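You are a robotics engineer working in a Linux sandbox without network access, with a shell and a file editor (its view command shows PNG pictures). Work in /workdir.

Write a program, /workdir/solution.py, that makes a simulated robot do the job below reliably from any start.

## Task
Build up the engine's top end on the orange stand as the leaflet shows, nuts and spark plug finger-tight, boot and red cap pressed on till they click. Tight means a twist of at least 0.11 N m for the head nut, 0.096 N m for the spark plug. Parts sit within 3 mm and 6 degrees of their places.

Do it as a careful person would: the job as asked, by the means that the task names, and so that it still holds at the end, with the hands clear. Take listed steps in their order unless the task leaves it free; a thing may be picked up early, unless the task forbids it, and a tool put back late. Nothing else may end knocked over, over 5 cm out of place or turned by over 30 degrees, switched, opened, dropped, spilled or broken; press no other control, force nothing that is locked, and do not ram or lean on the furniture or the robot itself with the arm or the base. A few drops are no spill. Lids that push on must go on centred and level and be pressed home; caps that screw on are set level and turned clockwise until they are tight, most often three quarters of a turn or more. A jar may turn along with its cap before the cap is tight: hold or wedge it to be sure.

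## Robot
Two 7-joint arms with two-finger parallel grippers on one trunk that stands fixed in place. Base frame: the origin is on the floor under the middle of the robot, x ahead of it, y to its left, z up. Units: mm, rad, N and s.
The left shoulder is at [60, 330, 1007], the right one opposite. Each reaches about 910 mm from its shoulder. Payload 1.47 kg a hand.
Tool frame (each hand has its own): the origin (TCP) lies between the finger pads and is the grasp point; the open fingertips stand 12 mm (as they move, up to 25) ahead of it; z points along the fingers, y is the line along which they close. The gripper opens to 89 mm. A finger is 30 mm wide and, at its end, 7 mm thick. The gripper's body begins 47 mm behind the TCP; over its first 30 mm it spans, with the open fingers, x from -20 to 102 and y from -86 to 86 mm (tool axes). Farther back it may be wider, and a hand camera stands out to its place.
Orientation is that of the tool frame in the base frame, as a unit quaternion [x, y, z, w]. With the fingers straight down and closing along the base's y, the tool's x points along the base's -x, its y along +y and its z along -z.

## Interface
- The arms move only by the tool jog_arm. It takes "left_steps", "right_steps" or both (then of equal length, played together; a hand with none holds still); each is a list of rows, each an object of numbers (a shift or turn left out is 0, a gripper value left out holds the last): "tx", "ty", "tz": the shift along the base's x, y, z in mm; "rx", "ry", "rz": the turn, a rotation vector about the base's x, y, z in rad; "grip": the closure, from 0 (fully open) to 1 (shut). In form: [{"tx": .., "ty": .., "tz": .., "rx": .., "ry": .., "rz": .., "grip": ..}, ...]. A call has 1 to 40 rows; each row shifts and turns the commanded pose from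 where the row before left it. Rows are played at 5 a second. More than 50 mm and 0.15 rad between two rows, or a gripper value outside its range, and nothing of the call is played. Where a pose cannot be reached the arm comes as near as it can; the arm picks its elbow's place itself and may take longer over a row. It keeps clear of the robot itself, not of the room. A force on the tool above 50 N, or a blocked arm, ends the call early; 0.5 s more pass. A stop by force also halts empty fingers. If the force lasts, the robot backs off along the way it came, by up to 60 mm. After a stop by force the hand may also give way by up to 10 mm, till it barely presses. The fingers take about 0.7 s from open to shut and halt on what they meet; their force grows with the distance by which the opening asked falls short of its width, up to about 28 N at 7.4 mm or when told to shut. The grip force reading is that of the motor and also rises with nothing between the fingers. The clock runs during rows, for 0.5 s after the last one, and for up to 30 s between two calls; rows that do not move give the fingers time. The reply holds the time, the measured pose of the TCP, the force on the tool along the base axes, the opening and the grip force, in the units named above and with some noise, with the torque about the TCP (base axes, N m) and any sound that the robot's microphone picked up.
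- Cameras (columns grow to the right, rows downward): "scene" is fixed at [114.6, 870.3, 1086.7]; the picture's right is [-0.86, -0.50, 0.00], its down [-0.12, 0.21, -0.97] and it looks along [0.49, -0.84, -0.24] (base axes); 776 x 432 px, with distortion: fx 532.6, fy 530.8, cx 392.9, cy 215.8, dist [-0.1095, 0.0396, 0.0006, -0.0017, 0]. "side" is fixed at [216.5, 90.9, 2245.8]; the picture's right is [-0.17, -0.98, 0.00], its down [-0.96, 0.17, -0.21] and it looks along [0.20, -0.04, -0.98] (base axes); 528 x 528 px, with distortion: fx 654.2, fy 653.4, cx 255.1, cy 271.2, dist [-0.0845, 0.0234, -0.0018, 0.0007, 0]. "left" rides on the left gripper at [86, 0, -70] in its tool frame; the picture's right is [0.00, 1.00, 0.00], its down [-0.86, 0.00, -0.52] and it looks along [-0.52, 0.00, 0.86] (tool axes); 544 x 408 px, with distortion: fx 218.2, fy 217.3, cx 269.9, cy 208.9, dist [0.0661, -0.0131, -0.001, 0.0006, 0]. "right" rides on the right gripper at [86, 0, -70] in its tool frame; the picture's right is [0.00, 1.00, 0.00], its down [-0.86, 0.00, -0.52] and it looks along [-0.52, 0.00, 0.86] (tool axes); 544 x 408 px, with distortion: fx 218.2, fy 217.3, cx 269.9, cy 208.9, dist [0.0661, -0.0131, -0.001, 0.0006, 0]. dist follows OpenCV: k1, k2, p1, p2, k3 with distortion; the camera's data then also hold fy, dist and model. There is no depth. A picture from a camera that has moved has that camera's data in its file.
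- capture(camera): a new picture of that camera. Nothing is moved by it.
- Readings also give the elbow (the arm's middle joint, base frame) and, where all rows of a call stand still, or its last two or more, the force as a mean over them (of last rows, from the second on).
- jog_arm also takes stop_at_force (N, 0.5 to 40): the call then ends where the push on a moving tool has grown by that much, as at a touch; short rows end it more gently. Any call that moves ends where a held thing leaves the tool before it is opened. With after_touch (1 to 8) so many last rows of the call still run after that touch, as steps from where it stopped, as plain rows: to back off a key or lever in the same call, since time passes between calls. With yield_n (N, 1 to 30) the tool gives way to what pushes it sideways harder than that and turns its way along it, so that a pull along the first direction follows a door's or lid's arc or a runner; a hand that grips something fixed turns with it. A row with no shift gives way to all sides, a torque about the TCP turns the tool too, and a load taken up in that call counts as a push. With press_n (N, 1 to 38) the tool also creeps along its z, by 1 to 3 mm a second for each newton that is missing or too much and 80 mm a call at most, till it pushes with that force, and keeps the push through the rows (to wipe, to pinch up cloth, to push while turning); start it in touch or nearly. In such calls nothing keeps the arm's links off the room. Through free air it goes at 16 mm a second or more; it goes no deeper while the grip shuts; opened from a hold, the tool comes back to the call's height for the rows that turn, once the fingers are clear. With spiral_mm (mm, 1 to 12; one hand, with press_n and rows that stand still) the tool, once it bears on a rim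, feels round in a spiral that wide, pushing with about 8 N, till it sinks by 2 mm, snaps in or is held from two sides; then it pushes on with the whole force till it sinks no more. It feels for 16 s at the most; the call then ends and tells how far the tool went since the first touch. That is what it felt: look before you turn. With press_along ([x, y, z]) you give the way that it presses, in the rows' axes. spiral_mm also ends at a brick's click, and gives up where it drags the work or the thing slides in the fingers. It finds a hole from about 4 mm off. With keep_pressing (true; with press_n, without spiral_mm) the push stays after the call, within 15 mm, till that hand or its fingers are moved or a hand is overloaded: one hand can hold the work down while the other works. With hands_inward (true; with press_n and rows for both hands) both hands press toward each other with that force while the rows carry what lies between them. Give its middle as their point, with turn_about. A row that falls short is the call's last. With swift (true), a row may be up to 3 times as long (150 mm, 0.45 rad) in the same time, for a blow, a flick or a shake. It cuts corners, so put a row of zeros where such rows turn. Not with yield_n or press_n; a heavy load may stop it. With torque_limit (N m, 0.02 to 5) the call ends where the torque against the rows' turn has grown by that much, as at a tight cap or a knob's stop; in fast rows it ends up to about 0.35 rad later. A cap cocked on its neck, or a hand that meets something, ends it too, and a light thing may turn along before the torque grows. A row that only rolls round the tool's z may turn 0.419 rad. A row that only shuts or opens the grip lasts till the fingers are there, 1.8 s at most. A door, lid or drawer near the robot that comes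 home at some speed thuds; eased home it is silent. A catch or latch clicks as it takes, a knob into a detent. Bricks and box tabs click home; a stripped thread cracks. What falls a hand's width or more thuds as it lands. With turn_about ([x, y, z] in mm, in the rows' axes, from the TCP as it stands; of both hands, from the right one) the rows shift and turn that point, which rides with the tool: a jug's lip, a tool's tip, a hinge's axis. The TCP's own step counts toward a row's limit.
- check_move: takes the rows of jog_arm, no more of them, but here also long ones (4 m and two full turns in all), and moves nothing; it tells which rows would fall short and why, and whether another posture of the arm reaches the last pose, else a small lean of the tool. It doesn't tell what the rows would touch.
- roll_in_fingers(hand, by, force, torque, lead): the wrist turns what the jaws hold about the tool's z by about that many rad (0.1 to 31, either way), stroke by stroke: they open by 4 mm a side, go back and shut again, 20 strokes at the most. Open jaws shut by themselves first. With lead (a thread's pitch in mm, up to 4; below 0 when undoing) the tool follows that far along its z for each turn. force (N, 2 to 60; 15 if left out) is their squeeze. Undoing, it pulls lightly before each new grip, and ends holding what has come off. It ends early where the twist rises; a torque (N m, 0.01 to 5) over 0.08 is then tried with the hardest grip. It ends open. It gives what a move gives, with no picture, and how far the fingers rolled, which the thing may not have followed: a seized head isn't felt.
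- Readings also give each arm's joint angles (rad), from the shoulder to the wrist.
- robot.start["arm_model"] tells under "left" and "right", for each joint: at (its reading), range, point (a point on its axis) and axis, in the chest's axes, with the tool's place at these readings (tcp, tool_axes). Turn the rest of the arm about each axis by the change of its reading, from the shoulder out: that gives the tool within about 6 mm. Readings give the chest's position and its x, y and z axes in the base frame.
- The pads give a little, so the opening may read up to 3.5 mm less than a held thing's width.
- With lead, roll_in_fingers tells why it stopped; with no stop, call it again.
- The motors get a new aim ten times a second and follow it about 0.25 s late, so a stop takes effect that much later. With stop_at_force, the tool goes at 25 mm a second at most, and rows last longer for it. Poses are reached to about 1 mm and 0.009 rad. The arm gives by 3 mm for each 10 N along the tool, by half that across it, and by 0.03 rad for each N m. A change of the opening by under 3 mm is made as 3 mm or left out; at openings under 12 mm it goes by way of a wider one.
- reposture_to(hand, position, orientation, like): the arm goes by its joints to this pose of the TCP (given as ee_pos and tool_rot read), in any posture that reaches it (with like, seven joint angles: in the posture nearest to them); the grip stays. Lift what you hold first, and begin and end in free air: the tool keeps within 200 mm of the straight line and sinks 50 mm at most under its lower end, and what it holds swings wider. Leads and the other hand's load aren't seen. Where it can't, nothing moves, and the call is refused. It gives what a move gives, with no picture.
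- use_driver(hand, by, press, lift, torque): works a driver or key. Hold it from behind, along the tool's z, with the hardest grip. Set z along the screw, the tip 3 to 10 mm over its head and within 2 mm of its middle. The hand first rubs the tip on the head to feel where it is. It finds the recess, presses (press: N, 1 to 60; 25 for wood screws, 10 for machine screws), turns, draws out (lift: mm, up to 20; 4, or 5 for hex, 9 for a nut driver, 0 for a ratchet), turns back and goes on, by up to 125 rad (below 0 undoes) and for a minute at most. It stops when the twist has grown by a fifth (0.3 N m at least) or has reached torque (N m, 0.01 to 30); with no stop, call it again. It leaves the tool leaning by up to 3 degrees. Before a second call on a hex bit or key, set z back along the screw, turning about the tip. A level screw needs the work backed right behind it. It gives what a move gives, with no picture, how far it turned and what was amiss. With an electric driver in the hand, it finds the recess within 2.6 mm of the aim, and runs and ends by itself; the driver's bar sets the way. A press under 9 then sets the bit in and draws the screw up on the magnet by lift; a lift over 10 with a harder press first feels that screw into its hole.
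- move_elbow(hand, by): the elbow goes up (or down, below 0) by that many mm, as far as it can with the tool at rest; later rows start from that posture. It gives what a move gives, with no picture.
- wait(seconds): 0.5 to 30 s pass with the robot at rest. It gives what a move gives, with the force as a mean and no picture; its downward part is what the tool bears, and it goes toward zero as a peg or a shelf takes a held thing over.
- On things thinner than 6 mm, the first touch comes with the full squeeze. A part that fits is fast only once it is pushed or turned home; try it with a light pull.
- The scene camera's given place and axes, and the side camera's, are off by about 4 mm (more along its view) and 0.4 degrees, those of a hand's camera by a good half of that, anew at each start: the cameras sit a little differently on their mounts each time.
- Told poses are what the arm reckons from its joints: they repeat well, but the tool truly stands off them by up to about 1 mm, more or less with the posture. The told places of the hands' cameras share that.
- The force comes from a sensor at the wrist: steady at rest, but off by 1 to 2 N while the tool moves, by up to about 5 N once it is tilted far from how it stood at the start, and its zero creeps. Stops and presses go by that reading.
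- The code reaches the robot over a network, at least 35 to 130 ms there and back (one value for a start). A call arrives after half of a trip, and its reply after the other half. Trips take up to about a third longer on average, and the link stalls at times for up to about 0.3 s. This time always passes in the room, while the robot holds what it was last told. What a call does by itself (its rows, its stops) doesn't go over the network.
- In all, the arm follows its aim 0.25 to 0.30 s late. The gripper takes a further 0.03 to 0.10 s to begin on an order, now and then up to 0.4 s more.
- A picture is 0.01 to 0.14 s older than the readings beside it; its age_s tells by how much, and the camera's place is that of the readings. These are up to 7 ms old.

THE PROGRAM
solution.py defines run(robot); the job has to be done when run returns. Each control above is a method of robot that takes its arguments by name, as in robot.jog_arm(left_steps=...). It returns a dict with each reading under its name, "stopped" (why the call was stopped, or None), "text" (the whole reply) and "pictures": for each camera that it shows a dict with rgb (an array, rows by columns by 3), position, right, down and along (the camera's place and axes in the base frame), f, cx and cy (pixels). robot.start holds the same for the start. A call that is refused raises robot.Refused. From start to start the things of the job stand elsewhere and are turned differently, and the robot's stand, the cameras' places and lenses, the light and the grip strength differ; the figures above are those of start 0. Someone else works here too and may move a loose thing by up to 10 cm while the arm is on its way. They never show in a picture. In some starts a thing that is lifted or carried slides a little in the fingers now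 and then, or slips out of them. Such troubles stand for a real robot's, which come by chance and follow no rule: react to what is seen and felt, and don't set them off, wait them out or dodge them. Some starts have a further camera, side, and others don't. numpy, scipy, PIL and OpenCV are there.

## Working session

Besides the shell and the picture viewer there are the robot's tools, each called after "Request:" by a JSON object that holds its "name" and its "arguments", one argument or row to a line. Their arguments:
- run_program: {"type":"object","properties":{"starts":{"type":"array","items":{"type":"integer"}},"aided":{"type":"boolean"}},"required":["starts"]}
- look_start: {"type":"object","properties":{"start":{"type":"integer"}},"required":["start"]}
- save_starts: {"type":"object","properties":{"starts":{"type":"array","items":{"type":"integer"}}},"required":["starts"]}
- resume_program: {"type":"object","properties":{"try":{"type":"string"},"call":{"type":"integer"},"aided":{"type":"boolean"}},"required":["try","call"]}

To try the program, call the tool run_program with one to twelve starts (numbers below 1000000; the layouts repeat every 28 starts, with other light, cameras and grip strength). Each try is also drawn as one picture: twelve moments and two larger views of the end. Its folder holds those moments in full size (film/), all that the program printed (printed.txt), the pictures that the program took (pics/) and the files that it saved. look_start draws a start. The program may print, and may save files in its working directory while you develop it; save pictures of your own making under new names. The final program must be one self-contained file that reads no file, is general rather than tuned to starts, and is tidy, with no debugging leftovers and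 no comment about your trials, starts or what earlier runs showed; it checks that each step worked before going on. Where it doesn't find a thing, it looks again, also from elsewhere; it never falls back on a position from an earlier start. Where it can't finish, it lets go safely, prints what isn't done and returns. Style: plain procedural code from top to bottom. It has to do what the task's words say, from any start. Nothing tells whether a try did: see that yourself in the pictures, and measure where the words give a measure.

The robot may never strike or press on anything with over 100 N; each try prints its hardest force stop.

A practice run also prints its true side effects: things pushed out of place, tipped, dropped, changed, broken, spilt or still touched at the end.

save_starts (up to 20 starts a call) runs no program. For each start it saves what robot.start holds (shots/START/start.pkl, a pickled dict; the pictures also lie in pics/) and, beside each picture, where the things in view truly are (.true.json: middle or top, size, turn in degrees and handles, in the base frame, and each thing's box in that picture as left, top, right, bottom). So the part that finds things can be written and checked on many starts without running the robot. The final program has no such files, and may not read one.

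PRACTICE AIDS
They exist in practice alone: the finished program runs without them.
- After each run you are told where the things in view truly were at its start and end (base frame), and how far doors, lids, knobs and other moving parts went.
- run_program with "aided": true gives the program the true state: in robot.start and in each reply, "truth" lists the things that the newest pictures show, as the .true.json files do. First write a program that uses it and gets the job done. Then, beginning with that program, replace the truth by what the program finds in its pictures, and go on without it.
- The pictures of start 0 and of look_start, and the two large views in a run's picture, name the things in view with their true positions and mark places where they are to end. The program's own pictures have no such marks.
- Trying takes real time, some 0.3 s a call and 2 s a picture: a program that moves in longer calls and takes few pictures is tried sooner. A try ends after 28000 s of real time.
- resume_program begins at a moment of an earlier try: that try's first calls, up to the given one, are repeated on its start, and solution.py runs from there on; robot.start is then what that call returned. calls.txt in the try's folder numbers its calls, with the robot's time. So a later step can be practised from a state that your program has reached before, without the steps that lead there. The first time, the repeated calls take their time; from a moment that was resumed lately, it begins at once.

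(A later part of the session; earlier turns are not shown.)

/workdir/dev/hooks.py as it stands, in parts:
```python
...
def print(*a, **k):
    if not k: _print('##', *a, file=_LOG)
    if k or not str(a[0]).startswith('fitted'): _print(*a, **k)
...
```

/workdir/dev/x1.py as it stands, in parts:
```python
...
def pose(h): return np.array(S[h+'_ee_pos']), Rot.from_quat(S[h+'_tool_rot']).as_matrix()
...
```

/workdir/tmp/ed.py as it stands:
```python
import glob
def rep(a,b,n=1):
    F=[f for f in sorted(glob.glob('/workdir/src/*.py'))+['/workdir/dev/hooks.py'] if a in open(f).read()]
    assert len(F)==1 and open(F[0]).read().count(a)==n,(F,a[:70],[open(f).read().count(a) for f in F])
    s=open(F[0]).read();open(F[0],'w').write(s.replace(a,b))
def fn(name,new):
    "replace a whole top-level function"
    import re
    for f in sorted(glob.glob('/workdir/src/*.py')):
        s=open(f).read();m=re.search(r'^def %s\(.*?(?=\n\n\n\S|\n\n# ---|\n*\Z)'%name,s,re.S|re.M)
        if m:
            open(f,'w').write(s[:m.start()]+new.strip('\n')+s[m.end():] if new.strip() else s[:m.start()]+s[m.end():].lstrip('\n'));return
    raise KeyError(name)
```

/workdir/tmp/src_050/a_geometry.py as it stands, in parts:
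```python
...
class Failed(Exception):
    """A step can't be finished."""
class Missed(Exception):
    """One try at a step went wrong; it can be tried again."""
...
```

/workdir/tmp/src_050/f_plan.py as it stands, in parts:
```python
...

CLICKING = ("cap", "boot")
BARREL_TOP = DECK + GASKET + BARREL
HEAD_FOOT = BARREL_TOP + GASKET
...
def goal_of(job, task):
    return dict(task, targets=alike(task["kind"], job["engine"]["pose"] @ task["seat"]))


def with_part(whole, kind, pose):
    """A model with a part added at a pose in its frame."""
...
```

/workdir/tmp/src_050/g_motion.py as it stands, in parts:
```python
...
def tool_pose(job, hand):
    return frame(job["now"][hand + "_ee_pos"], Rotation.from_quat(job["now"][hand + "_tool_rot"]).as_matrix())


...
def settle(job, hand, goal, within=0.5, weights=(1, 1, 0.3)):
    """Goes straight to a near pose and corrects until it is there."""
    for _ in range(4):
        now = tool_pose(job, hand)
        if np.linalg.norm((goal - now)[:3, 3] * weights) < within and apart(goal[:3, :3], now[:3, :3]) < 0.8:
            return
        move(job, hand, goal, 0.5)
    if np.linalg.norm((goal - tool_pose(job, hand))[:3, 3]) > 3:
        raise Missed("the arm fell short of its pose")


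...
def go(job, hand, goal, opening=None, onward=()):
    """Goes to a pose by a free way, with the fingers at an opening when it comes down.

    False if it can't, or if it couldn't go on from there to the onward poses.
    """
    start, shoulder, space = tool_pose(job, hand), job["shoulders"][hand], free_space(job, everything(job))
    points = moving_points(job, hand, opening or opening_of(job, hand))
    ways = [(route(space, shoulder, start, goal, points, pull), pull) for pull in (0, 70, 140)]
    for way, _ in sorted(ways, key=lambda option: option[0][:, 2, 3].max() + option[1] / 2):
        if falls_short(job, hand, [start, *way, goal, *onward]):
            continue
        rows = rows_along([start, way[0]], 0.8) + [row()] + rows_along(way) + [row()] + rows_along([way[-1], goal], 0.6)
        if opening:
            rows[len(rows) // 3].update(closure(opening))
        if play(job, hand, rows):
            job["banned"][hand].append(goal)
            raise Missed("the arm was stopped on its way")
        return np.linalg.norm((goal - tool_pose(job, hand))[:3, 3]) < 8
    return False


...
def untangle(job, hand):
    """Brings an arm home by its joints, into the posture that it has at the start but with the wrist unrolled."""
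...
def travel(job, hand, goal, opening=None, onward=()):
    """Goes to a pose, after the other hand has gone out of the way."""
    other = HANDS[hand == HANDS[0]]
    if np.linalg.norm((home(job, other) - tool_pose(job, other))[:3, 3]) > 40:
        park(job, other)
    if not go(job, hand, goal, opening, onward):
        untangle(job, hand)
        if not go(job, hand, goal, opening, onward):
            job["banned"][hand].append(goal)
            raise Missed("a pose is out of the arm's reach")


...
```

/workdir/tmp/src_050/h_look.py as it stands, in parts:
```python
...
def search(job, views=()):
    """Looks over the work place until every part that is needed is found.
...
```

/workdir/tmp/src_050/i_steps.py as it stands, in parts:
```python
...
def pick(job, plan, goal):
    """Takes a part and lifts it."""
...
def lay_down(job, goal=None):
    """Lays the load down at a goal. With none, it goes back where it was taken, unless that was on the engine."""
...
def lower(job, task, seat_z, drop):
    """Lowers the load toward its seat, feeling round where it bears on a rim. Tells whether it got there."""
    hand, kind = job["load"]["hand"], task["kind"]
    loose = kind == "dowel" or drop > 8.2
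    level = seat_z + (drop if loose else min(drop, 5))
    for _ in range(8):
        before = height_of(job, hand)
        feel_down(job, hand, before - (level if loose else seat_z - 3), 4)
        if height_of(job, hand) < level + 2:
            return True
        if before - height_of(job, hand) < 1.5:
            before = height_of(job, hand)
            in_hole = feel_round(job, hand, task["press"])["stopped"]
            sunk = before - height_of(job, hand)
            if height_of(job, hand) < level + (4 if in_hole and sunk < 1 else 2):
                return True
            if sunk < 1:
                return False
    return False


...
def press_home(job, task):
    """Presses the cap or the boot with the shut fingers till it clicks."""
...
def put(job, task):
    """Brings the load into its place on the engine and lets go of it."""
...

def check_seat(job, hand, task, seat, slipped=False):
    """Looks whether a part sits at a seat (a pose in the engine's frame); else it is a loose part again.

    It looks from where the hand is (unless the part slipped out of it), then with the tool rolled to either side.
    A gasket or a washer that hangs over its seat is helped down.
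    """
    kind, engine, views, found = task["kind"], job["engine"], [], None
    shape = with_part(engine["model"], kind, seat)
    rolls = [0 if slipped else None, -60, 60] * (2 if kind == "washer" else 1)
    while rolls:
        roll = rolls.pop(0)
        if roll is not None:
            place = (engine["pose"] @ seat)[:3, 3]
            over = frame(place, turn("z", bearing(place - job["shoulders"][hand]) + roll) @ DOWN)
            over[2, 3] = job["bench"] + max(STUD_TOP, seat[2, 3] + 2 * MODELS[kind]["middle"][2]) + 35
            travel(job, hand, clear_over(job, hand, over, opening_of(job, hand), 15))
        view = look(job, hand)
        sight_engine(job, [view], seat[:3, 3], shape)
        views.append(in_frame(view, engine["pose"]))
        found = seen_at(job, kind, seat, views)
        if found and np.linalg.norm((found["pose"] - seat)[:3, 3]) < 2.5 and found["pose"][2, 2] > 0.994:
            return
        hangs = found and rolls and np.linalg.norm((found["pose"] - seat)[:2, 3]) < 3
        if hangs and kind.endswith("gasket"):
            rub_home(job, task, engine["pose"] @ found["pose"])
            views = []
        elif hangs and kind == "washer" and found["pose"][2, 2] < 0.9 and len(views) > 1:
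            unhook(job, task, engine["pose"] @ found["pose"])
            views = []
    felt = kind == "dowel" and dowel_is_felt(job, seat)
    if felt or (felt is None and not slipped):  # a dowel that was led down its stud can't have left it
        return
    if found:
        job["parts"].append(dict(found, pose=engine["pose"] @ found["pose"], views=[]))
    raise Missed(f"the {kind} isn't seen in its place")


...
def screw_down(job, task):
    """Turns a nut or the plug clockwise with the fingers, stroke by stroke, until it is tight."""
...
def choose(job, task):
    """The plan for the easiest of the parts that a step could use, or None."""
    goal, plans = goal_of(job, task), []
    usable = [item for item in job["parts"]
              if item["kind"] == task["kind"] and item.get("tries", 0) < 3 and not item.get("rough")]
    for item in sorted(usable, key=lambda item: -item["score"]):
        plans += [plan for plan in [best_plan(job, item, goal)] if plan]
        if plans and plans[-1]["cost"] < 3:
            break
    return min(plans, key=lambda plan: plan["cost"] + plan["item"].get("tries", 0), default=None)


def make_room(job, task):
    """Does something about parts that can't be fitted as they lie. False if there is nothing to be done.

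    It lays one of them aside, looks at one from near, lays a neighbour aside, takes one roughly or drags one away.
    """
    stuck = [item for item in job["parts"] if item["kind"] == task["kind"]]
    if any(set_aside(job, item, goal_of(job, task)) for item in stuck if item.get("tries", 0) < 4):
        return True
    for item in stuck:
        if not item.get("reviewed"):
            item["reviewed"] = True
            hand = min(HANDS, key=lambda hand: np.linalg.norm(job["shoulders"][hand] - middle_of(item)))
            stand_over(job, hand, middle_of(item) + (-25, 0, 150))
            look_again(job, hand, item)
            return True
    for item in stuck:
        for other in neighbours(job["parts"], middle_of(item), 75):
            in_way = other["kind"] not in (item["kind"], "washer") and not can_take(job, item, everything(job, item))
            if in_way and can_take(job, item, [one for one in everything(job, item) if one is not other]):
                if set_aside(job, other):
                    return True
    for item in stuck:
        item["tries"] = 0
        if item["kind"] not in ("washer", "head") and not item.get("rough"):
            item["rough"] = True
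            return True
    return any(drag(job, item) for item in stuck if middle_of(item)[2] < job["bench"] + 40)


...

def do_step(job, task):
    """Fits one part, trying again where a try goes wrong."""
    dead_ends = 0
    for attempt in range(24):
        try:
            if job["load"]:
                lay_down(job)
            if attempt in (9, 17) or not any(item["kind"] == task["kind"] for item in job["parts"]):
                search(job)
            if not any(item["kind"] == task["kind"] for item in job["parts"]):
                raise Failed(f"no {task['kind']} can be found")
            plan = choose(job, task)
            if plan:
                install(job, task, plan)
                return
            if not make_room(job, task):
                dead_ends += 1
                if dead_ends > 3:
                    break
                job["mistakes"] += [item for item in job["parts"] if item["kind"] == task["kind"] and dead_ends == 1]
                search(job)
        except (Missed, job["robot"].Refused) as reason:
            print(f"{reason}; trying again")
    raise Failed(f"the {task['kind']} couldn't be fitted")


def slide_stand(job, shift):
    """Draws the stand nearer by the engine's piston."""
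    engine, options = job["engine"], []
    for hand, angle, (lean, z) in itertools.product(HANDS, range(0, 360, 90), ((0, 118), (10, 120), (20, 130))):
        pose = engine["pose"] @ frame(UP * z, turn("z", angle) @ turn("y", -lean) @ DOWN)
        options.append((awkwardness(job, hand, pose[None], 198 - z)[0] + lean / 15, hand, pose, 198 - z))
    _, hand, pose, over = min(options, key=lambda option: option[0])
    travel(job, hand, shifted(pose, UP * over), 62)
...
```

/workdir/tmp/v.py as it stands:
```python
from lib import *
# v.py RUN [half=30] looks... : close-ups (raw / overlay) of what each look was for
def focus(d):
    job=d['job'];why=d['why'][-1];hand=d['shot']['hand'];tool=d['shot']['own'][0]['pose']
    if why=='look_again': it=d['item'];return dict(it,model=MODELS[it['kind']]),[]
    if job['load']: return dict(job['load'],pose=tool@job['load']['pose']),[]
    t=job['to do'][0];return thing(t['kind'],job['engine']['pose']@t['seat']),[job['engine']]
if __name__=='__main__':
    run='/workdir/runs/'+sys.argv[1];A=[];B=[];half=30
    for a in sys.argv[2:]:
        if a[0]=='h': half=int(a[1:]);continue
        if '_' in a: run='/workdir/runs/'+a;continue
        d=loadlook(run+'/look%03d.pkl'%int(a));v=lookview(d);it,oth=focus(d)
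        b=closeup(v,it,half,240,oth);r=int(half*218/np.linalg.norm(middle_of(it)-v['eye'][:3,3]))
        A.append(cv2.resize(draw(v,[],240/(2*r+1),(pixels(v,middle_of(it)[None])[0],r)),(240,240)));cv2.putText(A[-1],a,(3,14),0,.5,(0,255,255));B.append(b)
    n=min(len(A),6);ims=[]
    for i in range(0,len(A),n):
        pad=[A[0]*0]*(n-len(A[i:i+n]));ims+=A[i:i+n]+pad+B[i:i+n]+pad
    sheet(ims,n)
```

```bash
cd /workdir/runs; for s in 172 176; do echo == $s; grep -A40 "STEP 17 " 050_start$s/log.txt | grep -A22 "lowered" | cut -c1-230; done; echo == 175; cd ../tmp; W=190 ./lg 050_start175 | grep -A60 "^#30 " | cut -c1-170
```

```text
== 172
  lowered True
  .1088 l j7 [540.5 106.5 986.4] ln94 tw38 F [-0.6, 0.0, 0.1] Mz -0.02 op 16.8 J [ 1.4 -1.   0. ] 
  SCREW_DOWN
   SHORT left hand would fall short: row 4 (row 4: joint 6 at its end (1 is at the shoulder); short by 1.0 mm and 0.07 rad; another posture of the arm reaches the last pose) [559.6 110.7 989.1] az16.3 tilt180.0
   .1091 l j16 [553.9 112.7 989.6] ln3 tw40 F [-0.2, -0.2, -0.3] Mz 0.01 op 26.8 J [ 3.1 -1.6 -2.4] left hand out of reach, approached as far as the arm can: row 14 (row 14: joint 5, 6 at its end (1 is at the shoulder); short by 6
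   look 117 ['screw_down']
   engine 0.71 0.27 [558.9 110.9 739.8] az178.3 tilt0.0 raw [558.9 110.9 739.7] az178.3 tilt0.0
   .1092 l j1 [554.  112.8 988.4] ln3 tw40 F [0.0, -0.1, 0.2] Mz -0.01 op 26.8 J [ 3.1 -1.6 -2.4] left hand out of reach, approached as far as the arm can: row 1 (row 1: joint 5, 6 at its end (1 is at the shoulder); short by 6.0 m
   .1093 l j1 [552.7 113.7 988.1] ln2 tw40 F [0.1, -0.1, 0.5] Mz 0.0 op 26.8 J [ 3.1 -1.6 -2.4] left hand out of reach, approached as far as the arm can: row 1 (row 1: joint 6 at its end (1 is at the shoulder); short by 6.0 mm and
   .1094 l j1 [552.7 113.6 988.2] ln2 tw40 F [-0.1, -0.3, 0.5] Mz 0.0 op 26.8 J [ 3.1 -1.6 -2.4] left hand out of reach, approached as far as the arm can: row 1 (row 1: joint 6 at its end (1 is at the shoulder); short by 7.0 mm an
   .1095 l j1 [552.6 113.4 987.1] ln2 tw40 F [0.4, 0.1, 0.3] Mz -0.01 op 26.8 J [ 3.1 -1.6 -2.4] left hand out of reach, approached as far as the arm can: row 1 (row 1: joint 5, 6 at its end (1 is at the shoulder); short by 7.0 mm
## the arm fell short of its pose; trying again
  search {'plug': 1}
   .1097 l j9 [ 539.6  225.7 1030.3] ln31 tw6 F [-0.2, -0.4, 0.3] Mz 0.02 op 88.8 J [ 2.9 -0.8 -2.8] 
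   look 118 ['sweep']
   .1101 l j8 [545.1 388.6 995.7] ln31 tw-3 F [-0.2, 0.1, 0.3] Mz -0.01 op 88.8 J [ 2.2 -0.9 -2.4] 
   look 119 ['sweep']
   .1104 l j9 [546.  582.7 995.4] ln31 tw-14 F [-0.6, -0.2, 0.3] Mz 0.01 op 88.8 J [ 2.1 -1.  -2.7] 
   look 120 ['sweep']
   .1106 l j9 [354.6 578.2 995.1] ln31 tw-21 F [-0.1, -0.1, 0.3] Mz 0.01 op 88.8 J [ 2.2 -1.  -2.6] 
== 176
  lowered True
  .990 l j7 [578.2 177.4 989.4] ln87 tw2 F [0.7, 0.5, -0.2] Mz -0.14 op 17.9 J [ 0.  -1.3  0.7] 
  SCREW_DOWN
   .995 l j16 [592.7 174.  989.1] ln15 tw33 F [0.5, 0.3, -0.2] Mz -0.03 op 26.8 J [-1.7 -1.7  3.1] left hand out of reach, approached as far as the arm can: row 13 (row 13: joint 6, 7 at its end (1 is at the shoulder); short by 3.
   look 93 ['screw_down']
   engine 0.73 0.27 [595.9 172.8 740.3] az-89.8 tilt0.0 raw [595.9 172.9 740.2] az-89.8 tilt0.0
   .996 l j5 [592.2 174.8 989.3] ln15 tw33 F [0.6, 0.4, -0.2] Mz -0.03 op 26.8 J [-1.7 -1.7  3.1] left hand out of reach, approached as far as the arm can: row 1 (row 1: joint 6, 7 at its end (1 is at the shoulder); short by 2.0 m
   .996 l j5 [591.2 174.9 988.5] ln15 tw33 F [0.4, 0.7, -0.2] Mz -0.04 op 26.8 J [-1.7 -1.7  3.1] left hand out of reach, approached as far as the arm can: row 1 (row 1: joint 6, 7 at its end (1 is at the shoulder); short by 2.0 m
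   .997 l j5 [590.1 175.4 988.5] ln15 tw33 F [0.1, 0.5, -0.3] Mz -0.03 op 26.8 J [-1.7 -1.7  3.1] left hand out of reach, approached as far as the arm can: row 1 (row 1: joint 6, 7 at its end (1 is at the shoulder); short by 2.0 m
   .998 l j4 [589.8 176.7 987.4] ln15 tw33 F [0.5, 0.4, -0.3] Mz -0.02 op 26.8 J [-1.7 -1.7  3. ] left hand out of reach, approached as far as the arm can: row 1 (row 1: joint 6, 7 at its end (1 is at the shoulder); short by 3.0 m
## the arm fell short of its pose; trying again
  search {'plug': 1}
   .1000 l j8 [634.6 235.1 981.7] ln31 tw5 F [0.6, 0.2, -0.3] Mz -0.03 op 88.9 J [-1.7 -1.3  2.4] 
   look 94 ['sweep']
== 175
#30 seen base gasket ['0.71/0.68', '0.68/0.70'] [-1.2 -1. 4.] az-1.4 tilt5.0
## the base gasket isn't seen in its place; trying again
#31 again base gasket 0.69 [676.6 128.7 821.4] az-89.4 tilt4.8 d [0.5 0.7 1.1]
 plan base gasket None
#32 again base gasket 0.79 [676.7 128.3 821.4] az-89.1 tilt5.2 d [0.1 -0.4 0.]
#33 again base gasket 0.72 [676.8 128.5 821.5] az-89.2 tilt5.5 d [0.2 0.2 0.]
## the fingers didn't get hold of the base gasket; trying again
#34 again base gasket 0.85 [678.7 128.2 817.4] az-87.1 tilt1.9 d [1.9 -0.2 -4.1]
 plan base gasket None
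 plan base gasket None
## the base gasket can't be taken as it lies; trying again
 plan base gasket None
 MAKE_ROOM
 SET_ASIDE
 plan base gasket None
 plan base gasket None
 plan base gasket None
#35 again base gasket 0.80 [678.4 127.7 816.9] az-87.2 tilt0.8 d [-0.4 -0.5 -0.5]
#36 again base gasket 0.83 [678.1 127.8 817.1] az-87.4 tilt0.7 d [-0.3 0.1 0.2]
#37 again base gasket 0.79 [678.3 127.8 817.] az-87.4 tilt0.4 d [0.2 0. -0.1]
 plan base gasket None
 plan base gasket None
## the base gasket can't be taken as it lies; trying again
 plan base gasket None
 MAKE_ROOM
 SET_ASIDE
 plan base gasket None
 plan base gasket None
 plan base gasket None
 MAKE_ROOM
 SET_ASIDE
 plan base gasket None
 plan base gasket None
 plan base gasket None
 plan base gasket None
 plan base gasket None
 search {}
 plan base gasket None
 MAKE_ROOM
 SET_ASIDE
 plan base gasket None
 plan base gasket None
 plan base gasket None
#48 again base gasket 0.69 [678. 127.8 814.5] az-87.2 tilt3.0 d [-1.5 -0.7 5.1]
 plan base gasket None
 MAKE_ROOM
 SET_ASIDE
 plan base gasket None
 plan base gasket None
 plan base gasket None
 search {}
 plan base gasket None
 MAKE_ROOM
 SET_ASIDE
 plan base gasket None
 plan base gasket None
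 plan base gasket None
#59 again base gasket 0.83 [678.3 128.2 816.5] az92.7 tilt0.2 d [-0.2 -0.2 -0.1]
 plan base gasket None
 MAKE_ROOM
 SET_ASIDE
```

```bash
cd /workdir/tmp; export OMP_NUM_THREADS=1; python v.py 050_start175 h70 28 29 30 31 32 33; for s in 173 174 178 181 182 183; do echo == $s; W=200 ./lg 050_start$s | grep -B5 "^## .*again" | grep -v "^--" | cut -c1-170; done | head -150
```

```text
== 173
 .354 r j10 [662.8 68.1 926.1] ln8 tw-28 F [0.2, -0.6, 0.5] Mz 0.03 op 18.0 @5: FORCE
 .355 r j7 [662.8 68.3 926.1] ln7 tw-29 F [0.4, 0.1, 0.6] Mz 0.01 op 18.0 @3: FORCE
 .356 r j7 [663.2 68.4 926.] ln7 tw-28 F [0.1, -0.5, 0.3] Mz 0.01 op 18.0 @3: FORCE
 .373 r j3 [664.8 68.1 925.1] ln7 tw-27 F [-0.3, 0.6, 3.7] Mz 0.0 op 18.0 went [2.1, -0.1, -0.8]
 lowered False
## the head gasket doesn't go into its place; trying again
## fitted: washer
 STEP 13 nut t 558.5 real 1255
 plan nut None
#72 again nut 0.93 [669.4 -281.8 755.3] az-99.4 tilt90.0 d [0. 0.9 -0.6]
#73 again nut 0.94 [669.7 -281.6 755.3] az-99.3 tilt90.0 d [0.3 0.2 0.]
## the fingers didn't get hold of the nut; trying again
== 174
 plan nut None
 MAKE_ROOM
 SET_ASIDE
 LAY_DOWN
 .652 r j18 [467.7 -176.2 801.9] ln0 tw92 F [-0.5, 0.1, -0.2] Mz -0.01 op 0.0 @16: the held thing left the tool
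## the nut slipped out of the fingers; trying again
 .683 l j4 [464.5 -188.8 787.7] ln0 tw102 F [0.5, 0.1, 0.6] Mz 0.0 op 28.8 @2: FORCE
#77 again nut 0.79 [469.1 -181.1 755.] az-62.1 tilt90.0 d [-0.9 0.9 0.]
#78 again nut 0.67 [469.2 -180.9 755.] az-63.4 tilt90.0 d [0. 0.2 0.]
 .699 r j6 [471.4 -185.5 785.4] ln0 tw-83 F [-0.4, 0.1, -0.3] Mz 0.0 op 28.5 @5: FORCE
 .700 r j3 [471.9 -184.5 785.2] ln0 tw-83 F [-0.6, -0.2, 0.0] Mz 0.0 op 28.5 @2: FORCE
## the fingers met something beside the nut; trying again
#79 again nut 0.75 [468.5 -180.7 755.] az-61.7 tilt90.0 d [-0.7 0.2 -0.]
#80 again nut 0.69 [468.6 -181. 755.9] az-57.9 tilt99.0 d [0.1 -0.3 0.9]
 .710 r j6 [472.6 -187.8 779.4] ln7 tw-77 F [-0.5, -0.1, -0.3] Mz 0.0 op 28.5 @6: FORCE
## the fingers met something beside the nut; trying again
#81 again nut 0.76 [468.2 -181. 755.8] az-57.7 tilt103.1 d [-0.4 -0. -0.1]
#82 again nut 0.64 [468.5 -182.1 758.1] az-58.5 tilt102.0 d [0.3 -1. 2.3]
#83 load 0.90/0.91/0.60 d [-1.8 0.2 -0.2] a13.7 [645.3 81.8 925.9]
## the nut can't be put down as it is held; trying again
 .738 r j6 [473.2 -189.3 778.] ln7 tw-77 F [-0.3, 0.2, 0.3] Mz -0.01 op 14.5 @6: FORCE
 MAKE_ROOM
 SET_ASIDE
 .749 r j6 [467.7 -179.5 786.6] ln0 tw-83 F [-0.6, -0.2, 0.6] Mz 0.01 op 29.5 @5: FORCE
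 .750 r j4 [467.8 -179.5 786.6] ln0 tw-83 F [-0.7, -0.1, 0.7] Mz 0.0 op 29.5 @2: FORCE
## the fingers met something beside the nut; trying again
== 178
 STEP 3 base gasket t 155.4 real 315
#25 again base gasket 0.79 [740.2 446.1 753.] az58.3 tilt5.0 d [0.2 -0.7 0.7]
#26 again base gasket 0.80 [740.3 446.3 753.6] az58.1 tilt5.0 d [0.1 0.2 0.6]
 .168 l j7 [741.9 445.2 765.5] ln5 tw49 F [-0.7, 0.1, 1.7] Mz -0.01 op 88.8 @7: FORCE
 .174 l j14 [723.4 376. 848.5] ln4 tw44 F [-0.3, -0.4, 0.4] Mz 0.0 op 80.8 @5: the held thing left the tool
## the base gasket slipped out of the fingers; trying again
 lowered True
#78 seen washer ['0.28/1.00', '0.33/1.00'] [-0.2 1. -0.4] az0.1 tilt0.6
## fitted: washer
 STEP 13 nut t 501.0 real 998
#79 again nut 0.97 [565.4 -79.5 753.3] az-144.7 tilt90.0 d [3.5 1.1 -0.8]
## the nut isn't where it was seen; trying again
 LAY_DOWN
 .540 r j6 [618.2 -73.4 773.4] ln0 tw65 F [-0.3, 0.2, -0.1] Mz 0.01 op 14.7 @6: FORCE
#83 again nut 0.85 [618.9 -73. 753.2] az-90.0 tilt90.0 d [0.9 2. 0.]
#84 again nut 0.84 [619. -72.7 753.2] az-90.4 tilt90.0 d [0. 0.3 0.]
 .557 l j7 [618.9 -77.8 776.9] ln0 tw-54 F [-0.9, -0.6, 0.9] Mz 0.02 op 28.8 @7: FORCE
## the fingers met something beside the nut; trying again
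 plan nut None
 plan nut None
#85 again nut 0.86 [618.9 -73. 753.2] az-90.5 tilt90.0 d [-0.1 -0.3 -0.]
#86 again nut 0.84 [619.2 -72.7 753.2] az-90.4 tilt90.0 d [0.4 0.3 0.]
 .566 l j6 [619.2 -78.1 776.8] ln0 tw-54 F [-0.6, -0.6, 0.9] Mz 0.01 op 28.8 @6: FORCE
## the fingers met something beside the nut; trying again
 plan nut None
 plan nut None
#87 again nut 0.82 [618.9 -72.9 753.2] az-90.3 tilt90.0 d [-0.3 -0.2 -0.]
#88 again nut 0.86 [619.3 -72.8 753.2] az-89.8 tilt90.0 d [0.4 0.1 0.]
 .576 l j6 [619.6 -76.9 778.] ln0 tw-54 F [-0.4, -0.3, 0.2] Mz 0.02 op 28.8 @6: FORCE
## the fingers met something beside the nut; trying again
 SHORT left hand would fall short: row 2, 3 (row 2: joint 1, 3 at its end (1 is at the shoulder); short by 36.0 mm and 0.017 rad; another posture of the arm reaches the l
 UNTANGLE
#119 again nut 0.96 [659.6 -67.1 753.3] az-144.1 tilt90.0 d [0.1 1.2 -2.9]
 plan nut None
 plan nut None
## the nut can't be taken as it lies; trying again
 plan nut None
 MAKE_ROOM
 SET_ASIDE
 LAY_DOWN
 .1027 r j11 [629. -118.1 808.4] ln7 tw-34 F [-0.4, 0.5, -0.8] Mz -0.01 op 0.0 @8: the held thing left the tool
## the nut slipped out of the fingers; trying again
== 181
#41 again head gasket 0.71 [649.7 -308.2 757.6] az-18.8 tilt0.1 d [-0.1 -0.1 0.3]
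#42 again head gasket 0.67 [649.9 -307.9 757.7] az-18.9 tilt0.2 d [0.2 0.3 0.]
#43 load 0.53/0.53/0.51 d [0.3 0.1 1.6] a1.9 [608.6 34.1 914.1]
## the head gasket slipped out of the fingers over its place
 .294 r j12 [606.8 34.3 926.8] ln2 tw60 F [-0.5, 0.2, 0.1] Mz -0.01 op 78.9 @1: the held thing left the tool
## the arm was stopped on its way; trying again
 STEP 15 nut t 713.0 real 1764
 plan nut None
#86 again nut 0.95 [371.9 -257.1 746.5] az99.6 tilt90.0 d [-0.2 -0.5 -1.8]
 plan nut None
 plan nut None
## the nut can't be taken as it lies; trying again
== 182
 MAKE_ROOM
 SET_ASIDE
 plan washer None
 plan washer None
 plan washer None
## the washer isn't where it was seen; trying again
#98 again plug 0.63 [460.8 296.7 751.7] az-146.0 tilt70.4 d [-26.6 -40.3 -1.1]
 plan plug None
#99 again plug 0.72 [461. 297.9 752.7] az-141.2 tilt71.8 d [0.1 1.3 1.1]
#100 again plug 0.63 [461. 297.5 752.2] az-140.4 tilt74.5 d [0. -0.4 -0.5]
 .1034 l j1 [450.7 286.4 776.4] ln0 tw-134 F [0.1, -0.3, 1.2] Mz 0.03 op 0.0 @1: the held thing left the tool
## the fingers didn't get hold of the plug; trying again
== 183
## fitted: base gasket
 STEP 4 barrel t 223.6 real 444
#31 again barrel 0.88 [620.6 186.2 779.5] az-96.7 tilt0.1 d [-1. -0.9 0.]
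#32 again barrel 0.82 [620.6 186.4 779.5] az-96.7 tilt0.1 d [0.1 0.2 -0.1]
 .236 l j4 [652.9 183.1 865.5] ln0 tw-83 F [0.0, -0.2, 0.1] Mz 0.0 op 0.0 @4: the held thing left the tool
## the barrel slipped out of the fingers; trying again
## the barrel isn't where it was seen; trying again
 plan nut None
 plan nut None
#87 again nut 0.91 [442.7 37.8 747.] az45.4 tilt90.0 d [0.8 1. -0.2]
 plan nut None
 plan nut None
## the nut can't be taken as it lies; trying again
 plan nut None
 MAKE_ROOM
 SET_ASIDE
 LAY_DOWN
 .667 l j16 [385.7 -54.7 809.6] ln0 tw72 F [-0.1, -0.1, 0.0] Mz -0.01 op 0.0 @6: the held thing left the tool
## the nut slipped out of the fingers; trying again
 SHORT left hand would fall short: row 3, 4, 5, 6, 7 (row 3: the arm would meet the robot's body; short by 35.0 mm and 0.384 rad; another posture of the arm reaches the l
 UNTANGLE
 SHORT left hand would fall short: row 7 (row 7: joint 5 at its end (1 is at the shoulder); short by 40.0 mm and 0.14 rad; another posture of the arm reaches the last pos
 SHORT left hand would fall short: row 7 (row 7: joint 5 at its end (1 is at the shoulder); short by 45.0 mm and 0.14 rad; another posture of the arm reaches the last pos
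 SHORT left hand would fall short: row 7 (row 7: the arm would meet the robot's body; short by 53.0 mm and 0.14 rad; another posture of the arm reaches the last pose) [55
## a pose is out of the arm's reach; trying again
```

```bash
cd /workdir/runs; grep -n "class " -A3 ../src/*.py; python - <<'EOF'
import re,glob,collections
for f in sorted(glob.glob('046_*/log.txt')+glob.glob('050_*/log.txt')+glob.glob('038_*/log.txt')):
    n=0;oor=0;out=[];step=''
    for l in open(f):
        if 'STEP' in l: step=l.split()[1]
        m=re.search(r'\.(\d+) (\w) j\d+ .* ln(\d+) .* J \[([^\]]*)\](.*)',l)
        if m:
            J=list(map(float,m.group(4).split()))
            if J[1]<0 and int(m.group(3))<45: n+=1;out.append((step,int(m.group(3)),J[1],'R' if 'out of reach' in m.group(5) else ''))
            if 'out of reach' in m.group(5): oor+=1
    if n or oor:
        by=collections.defaultdict(list)
        for s,ln,j,r in out: by[s].append((j,r))
        print(f[:12],'oor',oor,{s:(len(v),min(v)[0],sum(bool(r) for _,r in v)) for s,v in by.items()})
EOF
```

```text
../src/a_geometry.py:27:class Failed(Exception):
../src/a_geometry.py-28-    """A step can't be finished."""
../src/a_geometry.py-29-
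../src/a_geometry.py-30-
../src/a_geometry.py:31:class Missed(Exception):
../src/a_geometry.py-32-    """One try at a step went wrong; it can be tried again."""
../src/a_geometry.py-33-
../src/a_geometry.py-34-
038_start136 oor 2 {'15': (3, -1.6, 0)}
038_start137 oor 0 {'18': (3, -1.6, 0)}
038_start138 oor 3 {'13': (3, -1.5, 0), '18': (1, -0.3, 0)}
038_start139 oor 0 {'18': (3, -1.5, 0)}
038_start141 oor 3 {}
038_start145 oor 0 {'12': (2, -0.3, 0)}
038_start146 oor 0 {'16': (1, -0.2, 0)}
038_start147 oor 0 {'14': (3, -1.6, 0)}
046_start161 oor 2 {'6': (12, -1.7, 2)}
046_start162 oor 1 {}
046_start163 oor 0 {'16': (1, -0.4, 0)}
046_start165 oor 0 {'18': (3, -1.6, 0)}
046_start169 oor 3 {'13': (3, -1.7, 0)}
050_start172 oor 6 {'15': (3, -1.6, 0), '17': (16, -1.6, 5)}
050_start174 oor 0 {'0': (6, -0.1, 0)}
050_start175 oor 0 {'3': (1, -0.1, 0)}
050_start176 oor 5 {'16': (3, -1.6, 0), '17': (16, -1.7, 5)}
050_start178 oor 0 {'18': (3, -1.6, 0)}
050_start179 oor 1 {'15': (3, -1.7, 0)}
050_start182 oor 0 {'18': (3, -1.6, 0)}
050_start183 oor 0 {'16': (1, -0.1, 0)}
```

View /workdir/tmp/a.png

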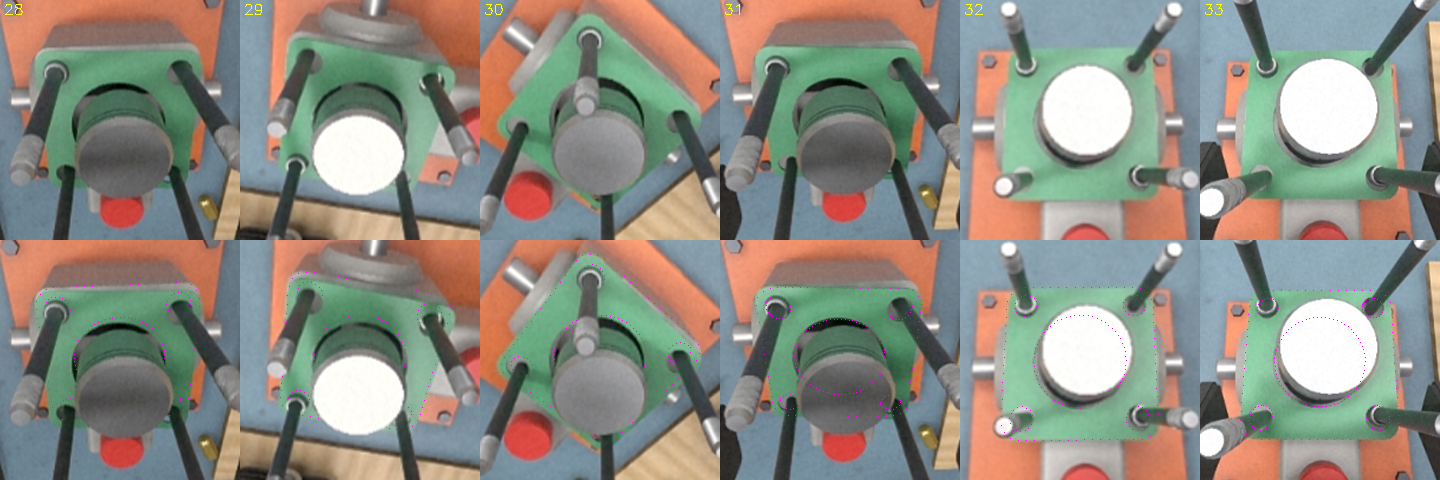

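```bash
cd /workdir/tmp; cat > e42.py <<'EOF'
from ed import *
rep('''    """One try at a step went wrong; it can be tried again."""
''','''    """One try at a step went wrong; it can be tried again."""


class Hindered(Missed):
    """An arm didn't get where it was sent."""
''')
rep('raise Missed("the arm fell short of its pose")','raise Hindered("the arm fell short of its pose")')
rep('raise Missed("the arm was stopped on its way")','raise Hindered("the arm was stopped on its way")')
rep('''raise Missed("a pose is out of the arm's reach")''','''raise Hindered("a pose is out of the arm's reach")''')
rep('''    if not go(job, hand, goal, opening, onward):
        untangle(job, hand)
''','''    arrived = go(job, hand, goal, opening, onward)
    flipped = goal[2, 2] < -0.7 and job["now"][hand + "_joint angles"][5] < -1
    if flipped or not arrived:
        untangle(job, hand)
''')
rep('''CLICKING = ("cap", "boot")
''','''CLICKING, SCREWED = ("cap", "boot"), ("nut", "plug")
''')
rep('''def check_seat(job, hand, task, seat, slipped=False):
    """Looks whether a part sits at a seat (a pose in the engine's frame); else it is a loose part again.

    It looks from where the hand is (unless the part slipped out of it), then with the tool rolled to either side.
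    A gasket or a washer that hangs over its seat is helped down.
    """
    kind, engine, views, found = task["kind"], job["engine"], [], None
    shape = with_part(engine["model"], kind, seat)
    rolls = [0 if slipped else None, -60, 60] * (2 if kind == "washer" else 1)
''','''def sits(pose, seat):
    return np.linalg.norm((pose - seat)[:3, 3]) < 2.5 and pose[2, 2] > 0.994


def check_seat(job, placer, task, seat):
    """Looks whether a part sits at a seat (a pose in the engine's frame); else it is a loose part again.

    The hand that has just put it there, if any, looks from where it is, then with the tool rolled to either side.
    A gasket or a washer that hangs over its seat is helped down.
    """
    kind, engine, hand, views, found = task["kind"], job["engine"], placer or job["turner"], [], None
    shape, rolls = with_part(engine["model"], kind, seat), [None if placer else 0, -60, 60]
    if kind == "washer" or kind.endswith("gasket"):
        rolls += [0, -60, 60]
''')
rep('''        if found and np.linalg.norm((found["pose"] - seat)[:3, 3]) < 2.5 and found["pose"][2, 2] > 0.994:
''','''        if found and sits(found["pose"], seat):
''')
rep('''(felt is None and not slipped)''','''(felt is None and placer)''')
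fn('install','''def secure(job, task, placer=None):
    """Makes a part fast in its place and checks it. Unless a hand has put it there, it first looks whether it is."""
    kind, there = task["kind"], placer is not None
    for _ in range(3):
        try:
            if not there and kind in CLICKING + SCREWED:
                check_seat(job, None, task, task["seat"])
                there = True
            if kind in CLICKING and not job["clicked"]:
                placer = job["turner"]
                press_home(job, task)
            if kind in SCREWED:
                screw_down(job, task)
            else:
                check_seat(job, placer, task, task["seat"])
            job["engine"]["model"] = with_part(job["engine"]["model"], kind, task["tight"])
            return
        except Hindered as reason:
            print(f"{reason}; trying again")
            placer = None
            untangle(job, job["turner"])
    raise Missed(f"the {kind} can't be reached in its place")


def install(job, task, plan):
    """Takes a part, puts it in its place and makes it fast. One that slips out over its place may fall into it."""
    pick(job, plan, goal_of(job, task))
    hand = job["load"]["hand"]
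    try:
        put(job, task)
    except Missed as reason:
        away = (tool_pose(job, hand) - job["engine"]["pose"] @ task["seat"])[:2, 3]
        if job["load"] or np.linalg.norm(away) > 60:
            raise
        print(f"{reason} over its place")
        hand = None
    secure(job, task, hand)


def loose(job, task):
    return [item for item in job["parts"] if item["kind"] == task["kind"]]
''')
fn('do_step','''def do_step(job, task):
    """Fits one part, trying again where a try goes wrong. One that seemed lost may turn out to be in its place."""
    dead_ends, missing = 0, 0
    for attempt in range(24):
        try:
            job["clicked"] = False
            if job["load"]:
                lay_down(job)
            if attempt in (9, 17) or not loose(job, task):
                search(job)
            missing += not loose(job, task)
            if missing > 1 and not loose(job, task):
                raise Failed(f"no {task['kind']} can be found")
            seat = job["engine"]["pose"] @ task["seat"]
            seated = [item for item in loose(job, task) if item["views"] and sits(item["pose"], seat)]
            if seated or not loose(job, task):
                job["parts"] = [item for item in job["parts"] if not any(item is other for other in seated)]
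                secure(job, task)
                return
            plan = choose(job, task)
            if plan:
                install(job, task, plan)
                return
            if not make_room(job, task):
                dead_ends += 1
                if dead_ends > 3:
                    break
                job["mistakes"] += loose(job, task) if dead_ends == 1 else []
                search(job)
        except (Missed, job["robot"].Refused) as reason:
            print(f"{reason}; trying again")
    raise Failed(f"the {task['kind']} couldn't be fitted")
''')
rep('''    usable = [item for item in job["parts"]
              if item["kind"] == task["kind"] and item.get("tries", 0) < 3 and not item.get("rough")]
''','''    usable = [item for item in loose(job, task) if item.get("tries", 0) < 3 and not item.get("rough")]
''')
rep('''    stuck = [item for item in job["parts"] if item["kind"] == task["kind"]]
''','''    stuck = loose(job, task)
''')
rep('''    loose = kind == "dowel" or drop > 8.2
    level = seat_z + (drop if loose else min(drop, 5))
''','''    falls = kind == "dowel" or drop > 8.2
    level = seat_z + (drop if falls else min(drop, 5))
''')
rep('(level if loose else seat_z - 3)','(level if falls else seat_z - 3)')
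EOF
python e42.py; cd ..; grep -n "loose\b" src/*.py | grep -v '"""' | grep -v "loose(job"; grep -n '"parts"\].append\|"parts"\] +=\|"parts"\] =' src/*.py; grep -n "clicked" src/*.py; grep -n "def thing" -A6 src/*.py
```

```text
src/d_find.py:130:    upright, loose = [8, 8, 1.5, 0.5, 0.5, 1], [8, 8, 3, 12, 12, 15]
src/d_find.py:144:        result += [(pose, loose) for pose in leaning(kind, place, world["bench"]) if by_an_edge]
src/d_find.py:148:        return result + [(lying(kind, place, floor, angle + turned), loose)
src/d_find.py:153:        result.append((lying(kind, place + along * heading(angle), z, angle + turned, pitch), loose))
src/f_plan.py:255:    loose = free_space(job, job["parts"])
src/f_plan.py:267:        cost += 30 * (shift.any() and highest_within(loose, way) > job["bench"] + 1)
src/h_look.py:117:    confirmed, job["parts"] = [item for item in job["parts"] if item.get("confirmed")], []
src/h_look.py:126:            job["parts"].append(same[0] if same else dict(item, views=views_of(views, middle_of(item), 3)))
src/h_look.py:227:            job["parts"] = [other for other in job["parts"] if other is not item]
src/i_steps.py:62:    job["parts"] = [other for other in job["parts"] if other is not item]
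src/i_steps.py:98:        job["parts"].append(dict(thing(load["kind"], target), views=[], tries=0 if goal else load["tries"]))
src/i_steps.py:322:        job["parts"].append(dict(found, pose=engine["pose"] @ found["pose"], views=[]))
src/i_steps.py:370:        job["parts"].append(dict(thing(kind, engine["pose"] @ task["seat"]), views=[]))
src/i_steps.py:475:                job["parts"] = [item for item in job["parts"] if not any(item is other for other in seated)]
src/g_motion.py:8:    job["clicked"] |= "heard: snap" in reply["text"]
src/i_steps.py:195:    """Pushes the held cap or boot onto its place. Tells whether it is on, clicked home or not."""
src/i_steps.py:197:    job["clicked"] = False
src/i_steps.py:200:        if not job["clicked"]:
src/i_steps.py:202:    return job["clicked"] or height_of(job, hand) < seat_z + 5
src/i_steps.py:213:        if not job["clicked"]:
src/i_steps.py:216:    if not job["clicked"]:
src/i_steps.py:424:            if kind in CLICKING and not job["clicked"]:
src/i_steps.py:464:            job["clicked"] = False
src/i_steps.py:569:    job = {"robot": robot, "now": dict(robot.start), "to do": list(STEPS), "load": None, "clicked": False,
src/d_find.py:23:def thing(kind, pose, shape=None, score=1.0):
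src/d_find.py-24-    return {"kind": kind, "pose": pose, "model": shape or MODELS[kind], "score": score}
src/d_find.py-25-
src/d_find.py-26-
src/d_find.py-27-def middle_of(item):
src/d_find.py-28-    return carry(item["pose"], item["model"]["middle"])
src/d_find.py-29-
```

```bash
cd /workdir/tmp; cat > e43.py <<'EOF'
import re
f='/workdir/src/i_steps.py';s=open(f).read();s=s.replace('loose(job, task)','loose_parts(job, task)');open(f,'w').write(s)
EOF
python e43.py; cd ../runs; python - <<'EOF'
import re,glob,collections
for f in sorted(glob.glob('046_*/log.txt')+glob.glob('050_*/log.txt')+glob.glob('038_*/log.txt')):
    L=open(f).read().split('\n');aside=False;out=[];na=nd=0
    for i,l in enumerate(L):
        if 'STEP' in l or '## ' in l and 'slipped' not in l: aside=False
        if 'SET_ASIDE' in l: aside=True
        if l.strip().startswith('load'): aside=False
        if 'slipped out' in l:
            prev=[p for p in L[max(0,i-12):i] if re.search(r'\.\d+ \w j',p)]
            m=re.search(r'\.(\d+) .* ln(\d+)',prev[-1]);op=[re.search(r'op ([\d.]+)',p).group(1) for p in prev[-3:-1]]
            out.append('%s%s t%s ln%s op%s'%(l.split('the ')[1].split(' slipped')[0],' ASIDE' if aside else '',m.group(1),m.group(2),op));aside=False
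    print(f[9:12],'asides',sum('LAY_DOWN' in l for l in L),out)
EOF
```

```text
136 asides 3 ["nut ASIDE t955 ln0 op['34.9', '27.2']"]
137 asides 1 ["nut t644 ln7 op['28.8', '13.5']"]
138 asides 2 []
139 asides 6 ["washer t538 ln0 op['16.8', '16.8']", "washer t578 ln0 op['30.3', '16.8']", "washer t592 ln0 op['31.2', '16.8']"]
140 asides 0 ["head gasket t373 ln12 op['88.8', '85.8']", "plug t956 ln19 op['10.4', '10.4']"]
141 asides 4 []
142 asides 2 []
143 asides 2 ["dowel t147 ln0 op['12.0', '12.0']", "nut ASIDE t940 ln0 op['28.8', '14.7']"]
144 asides 1 ["head gasket t330 ln1 op['86.5', '86.5']"]
145 asides 16 ["washer ASIDE t750 ln0 op['30.2', '16.9']"]
146 asides 2 []
147 asides 3 []
160 asides 5 ["head gasket t301 ln0 op['22.4', '22.4']", "head t831 ln10 op['59.7', '51.3']"]
161 asides 2 []
162 asides 2 []
163 asides 4 []
164 asides 3 ["nut ASIDE t774 ln0 op['29.7', '14.8']"]
165 asides 1 []
166 asides 23 []
167 asides 3 []
168 asides 0 []
169 asides 4 []
170 asides 23 ["cap t119 ln16 op['30.8', '30.8']"]
171 asides 3 []
172 asides 2 ["head t356 ln0 op['78.5', '28.5']", "nut ASIDE t923 ln0 op['14.8', '14.8']"]
173 asides 4 []
174 asides 5 ["nut ASIDE t652 ln0 op['27.2', '27.2']"]
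175 asides 0 []
176 asides 2 []
177 asides 1 []
178 asides 6 ["base gasket t174 ln4 op['86.1', '86.1']", "nut ASIDE t1027 ln7 op['27.3', '27.3']"]
179 asides 1 []
180 asides 1 ["head gasket t330 ln12 op['88.4', '86.0']", "nut ASIDE t664 ln23 op['28.4', '15.2']", "nut t812 ln8 op['29.2', '14.8']"]
181 asides 3 ["head gasket t294 ln2 op['85.5', '85.5']"]
182 asides 3 []
183 asides 5 ["barrel t236 ln0 op['41.2', '26.7']", "nut ASIDE t667 ln0 op['27.3', '27.3']"]
```

```bash
cd /workdir/runs; python - <<'EOF'
import re,glob,collections
C=collections.Counter()
for f in sorted(glob.glob('046_*/log.txt')+glob.glob('050_*/log.txt')+glob.glob('038_*/log.txt')):
    L=open(f).read().split('\n');nut=False
    for i,l in enumerate(L):
        if 'STEP' in l: nut=' nut ' in l
        m=re.search(r'\.(\d+) \w j4 .* op ([\d.]+)',l)
        if m and nut and re.search(r' j1 ',L[i-1]):
            w=float(re.search(r'op ([\d.]+)',L[i-1]).group(1));C['end' if 26<w<28 else 'side' if 12<w<16 else 'other']+=1
print(C)
EOF
grep -B14 "nut slipped" 050_start178/log.txt | cut -c1-150;  grep -B9 "nut slipped" 050_start183/log.txt | cut -c1-150; grep -B9 "nut slipped" 050_start174/log.txt | cut -c1-150
```

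```text
Counter({'side': 142, 'end': 26, 'other': 7})
     look 120 ['look_again']
    again nut 0.87 [658.5 -66.5 754.8] az-142.8 tilt88.5 d [-1.1  0.6  1.5] 
    plan nut right c3.1 [658.9 -66.2 774.5] op42 w28
    .1017 r j1 [659.4 -66.8 833.1] ln1 tw-77 F [-0.5, 0.1, -0.7] Mz 0.02 op 41.2 J [-0.7  1.3  1.7] 
    .1020 r j9 [659.3 -66.2 798.6] ln1 tw-77 F [-0.6, 0.0, -0.7] Mz -0.01 op 41.2 J [-0.8  1.2  1.7] 
     look 121 ['look_again']
    again nut 0.84 [658.8 -67.5 757. ] az-143.8 tilt90.0 d [ 0.2 -1.   2.2] 
    plan nut right c2.9 [658.6 -67.3 778.5] op42 w28
    .1021 r j2 [659.4 -67.4 801.3] ln7 tw-77 F [-0.8, 0.1, -0.7] Mz 0.0 op 41.2 J [-0.9  1.2  1.8] 
    .1022 r j6 [658.9 -67.5 777.5] ln7 tw-77 F [-0.6, -0.1, -0.4] Mz 0.01 op 41.2 J [-1.   1.2  1.9] 
    .1024 r j1 [658.8 -67.5 778.6] ln7 tw-77 F [-0.7, -0.4, 1.1] Mz 0.01 op 27.3 J [-1.   1.2  1.9] 
    .1025 r j4 [658.5 -66.9 824. ] ln7 tw-77 F [-0.6, -0.2, -0.9] Mz 0.0 op 27.3 J [-1.   1.3  1.8] 
    LAY_DOWN
     .1027 r j11 [ 629.  -118.1  808.4] ln7 tw-34 F [-0.4, 0.5, -0.8] Mz -0.01 op 0.0 J [-1.1  1.1  1.2] stopped in row 8 (right hand): the held thing
## the nut slipped out of the fingers; trying again
    again nut 0.94 [ 382.6 -179.   747.1] az-90.2 tilt90.0 d [-0.4 -0.4  0. ] 
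    plan nut left c3.0 [ 370.6 -178.9  766.8] op42 w28
    .660 l j1 [ 369.8 -178.5  789.1] ln0 tw59 F [0.0, -0.2, -0.4] Mz -0.01 op 41.2 J [-0.1  0.8  1.1] 
    .661 l j1 [ 371.2 -179.5  788. ] ln0 tw58 F [0.0, -0.1, -0.4] Mz -0.01 op 41.2 J [-0.2  0.8  1.1] 
    .663 l j6 [ 370.9 -178.9  767.4] ln0 tw58 F [-0.1, 0.0, -0.4] Mz 0.0 op 41.2 J [-0.2  0.8  1.1] 
    .664 l j1 [ 370.8 -178.8  767.3] ln0 tw58 F [-0.1, -0.1, -0.4] Mz 0.0 op 27.3 J [-0.2  0.8  1.1] 
    .666 l j4 [ 370.6 -178.7  814. ] ln0 tw58 F [0.1, 0.0, -0.8] Mz -0.01 op 27.3 J [-0.1  0.9  1.1] 
    LAY_DOWN
     .667 l j16 [385.7 -54.7 809.6] ln0 tw72 F [-0.1, -0.1, 0.0] Mz -0.01 op 0.0 J [-0.1  0.7  1.3] stopped in row 6 (left hand): the held thing left 
## the nut slipped out of the fingers; trying again
     look 73 ['look_again']
    again nut 0.92 [449.1 -85.9 754.9] az-75.1 tilt90.0 d [-0.2  0.2 -0. ] 
    plan nut right c2.1 [449.1 -85.9 774.7] op42 w28
    .644 r j1 [448.5 -85.5 796.5] ln0 tw-18 F [-0.6, 0.0, -0.3] Mz 0.0 op 41.5 J [-0.1  0.6  0.4] 
    .646 r j6 [448.7 -85.9 774.7] ln0 tw-18 F [-0.7, 0.1, -0.4] Mz 0.0 op 41.5 J [-0.2  0.6  0.4] 
    .647 r j1 [448.6 -85.9 774.6] ln0 tw-18 F [-0.4, -0.2, -0.2] Mz 0.0 op 27.2 J [-0.2  0.6  0.4] 
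    .648 r j4 [449.2 -85.4 821.7] ln0 tw-17 F [-0.3, 0.1, -0.4] Mz 0.0 op 27.2 J [-0.1  0.7  0.4] 
    LAY_DOWN
     .652 r j18 [ 467.7 -176.2  801.9] ln0 tw92 F [-0.5, 0.1, -0.2] Mz -0.01 op 0.0 J [-0.1  0.6 -1.5] stopped in row 16 (right hand): the held thing 
## the nut slipped out of the fingers; trying again
```

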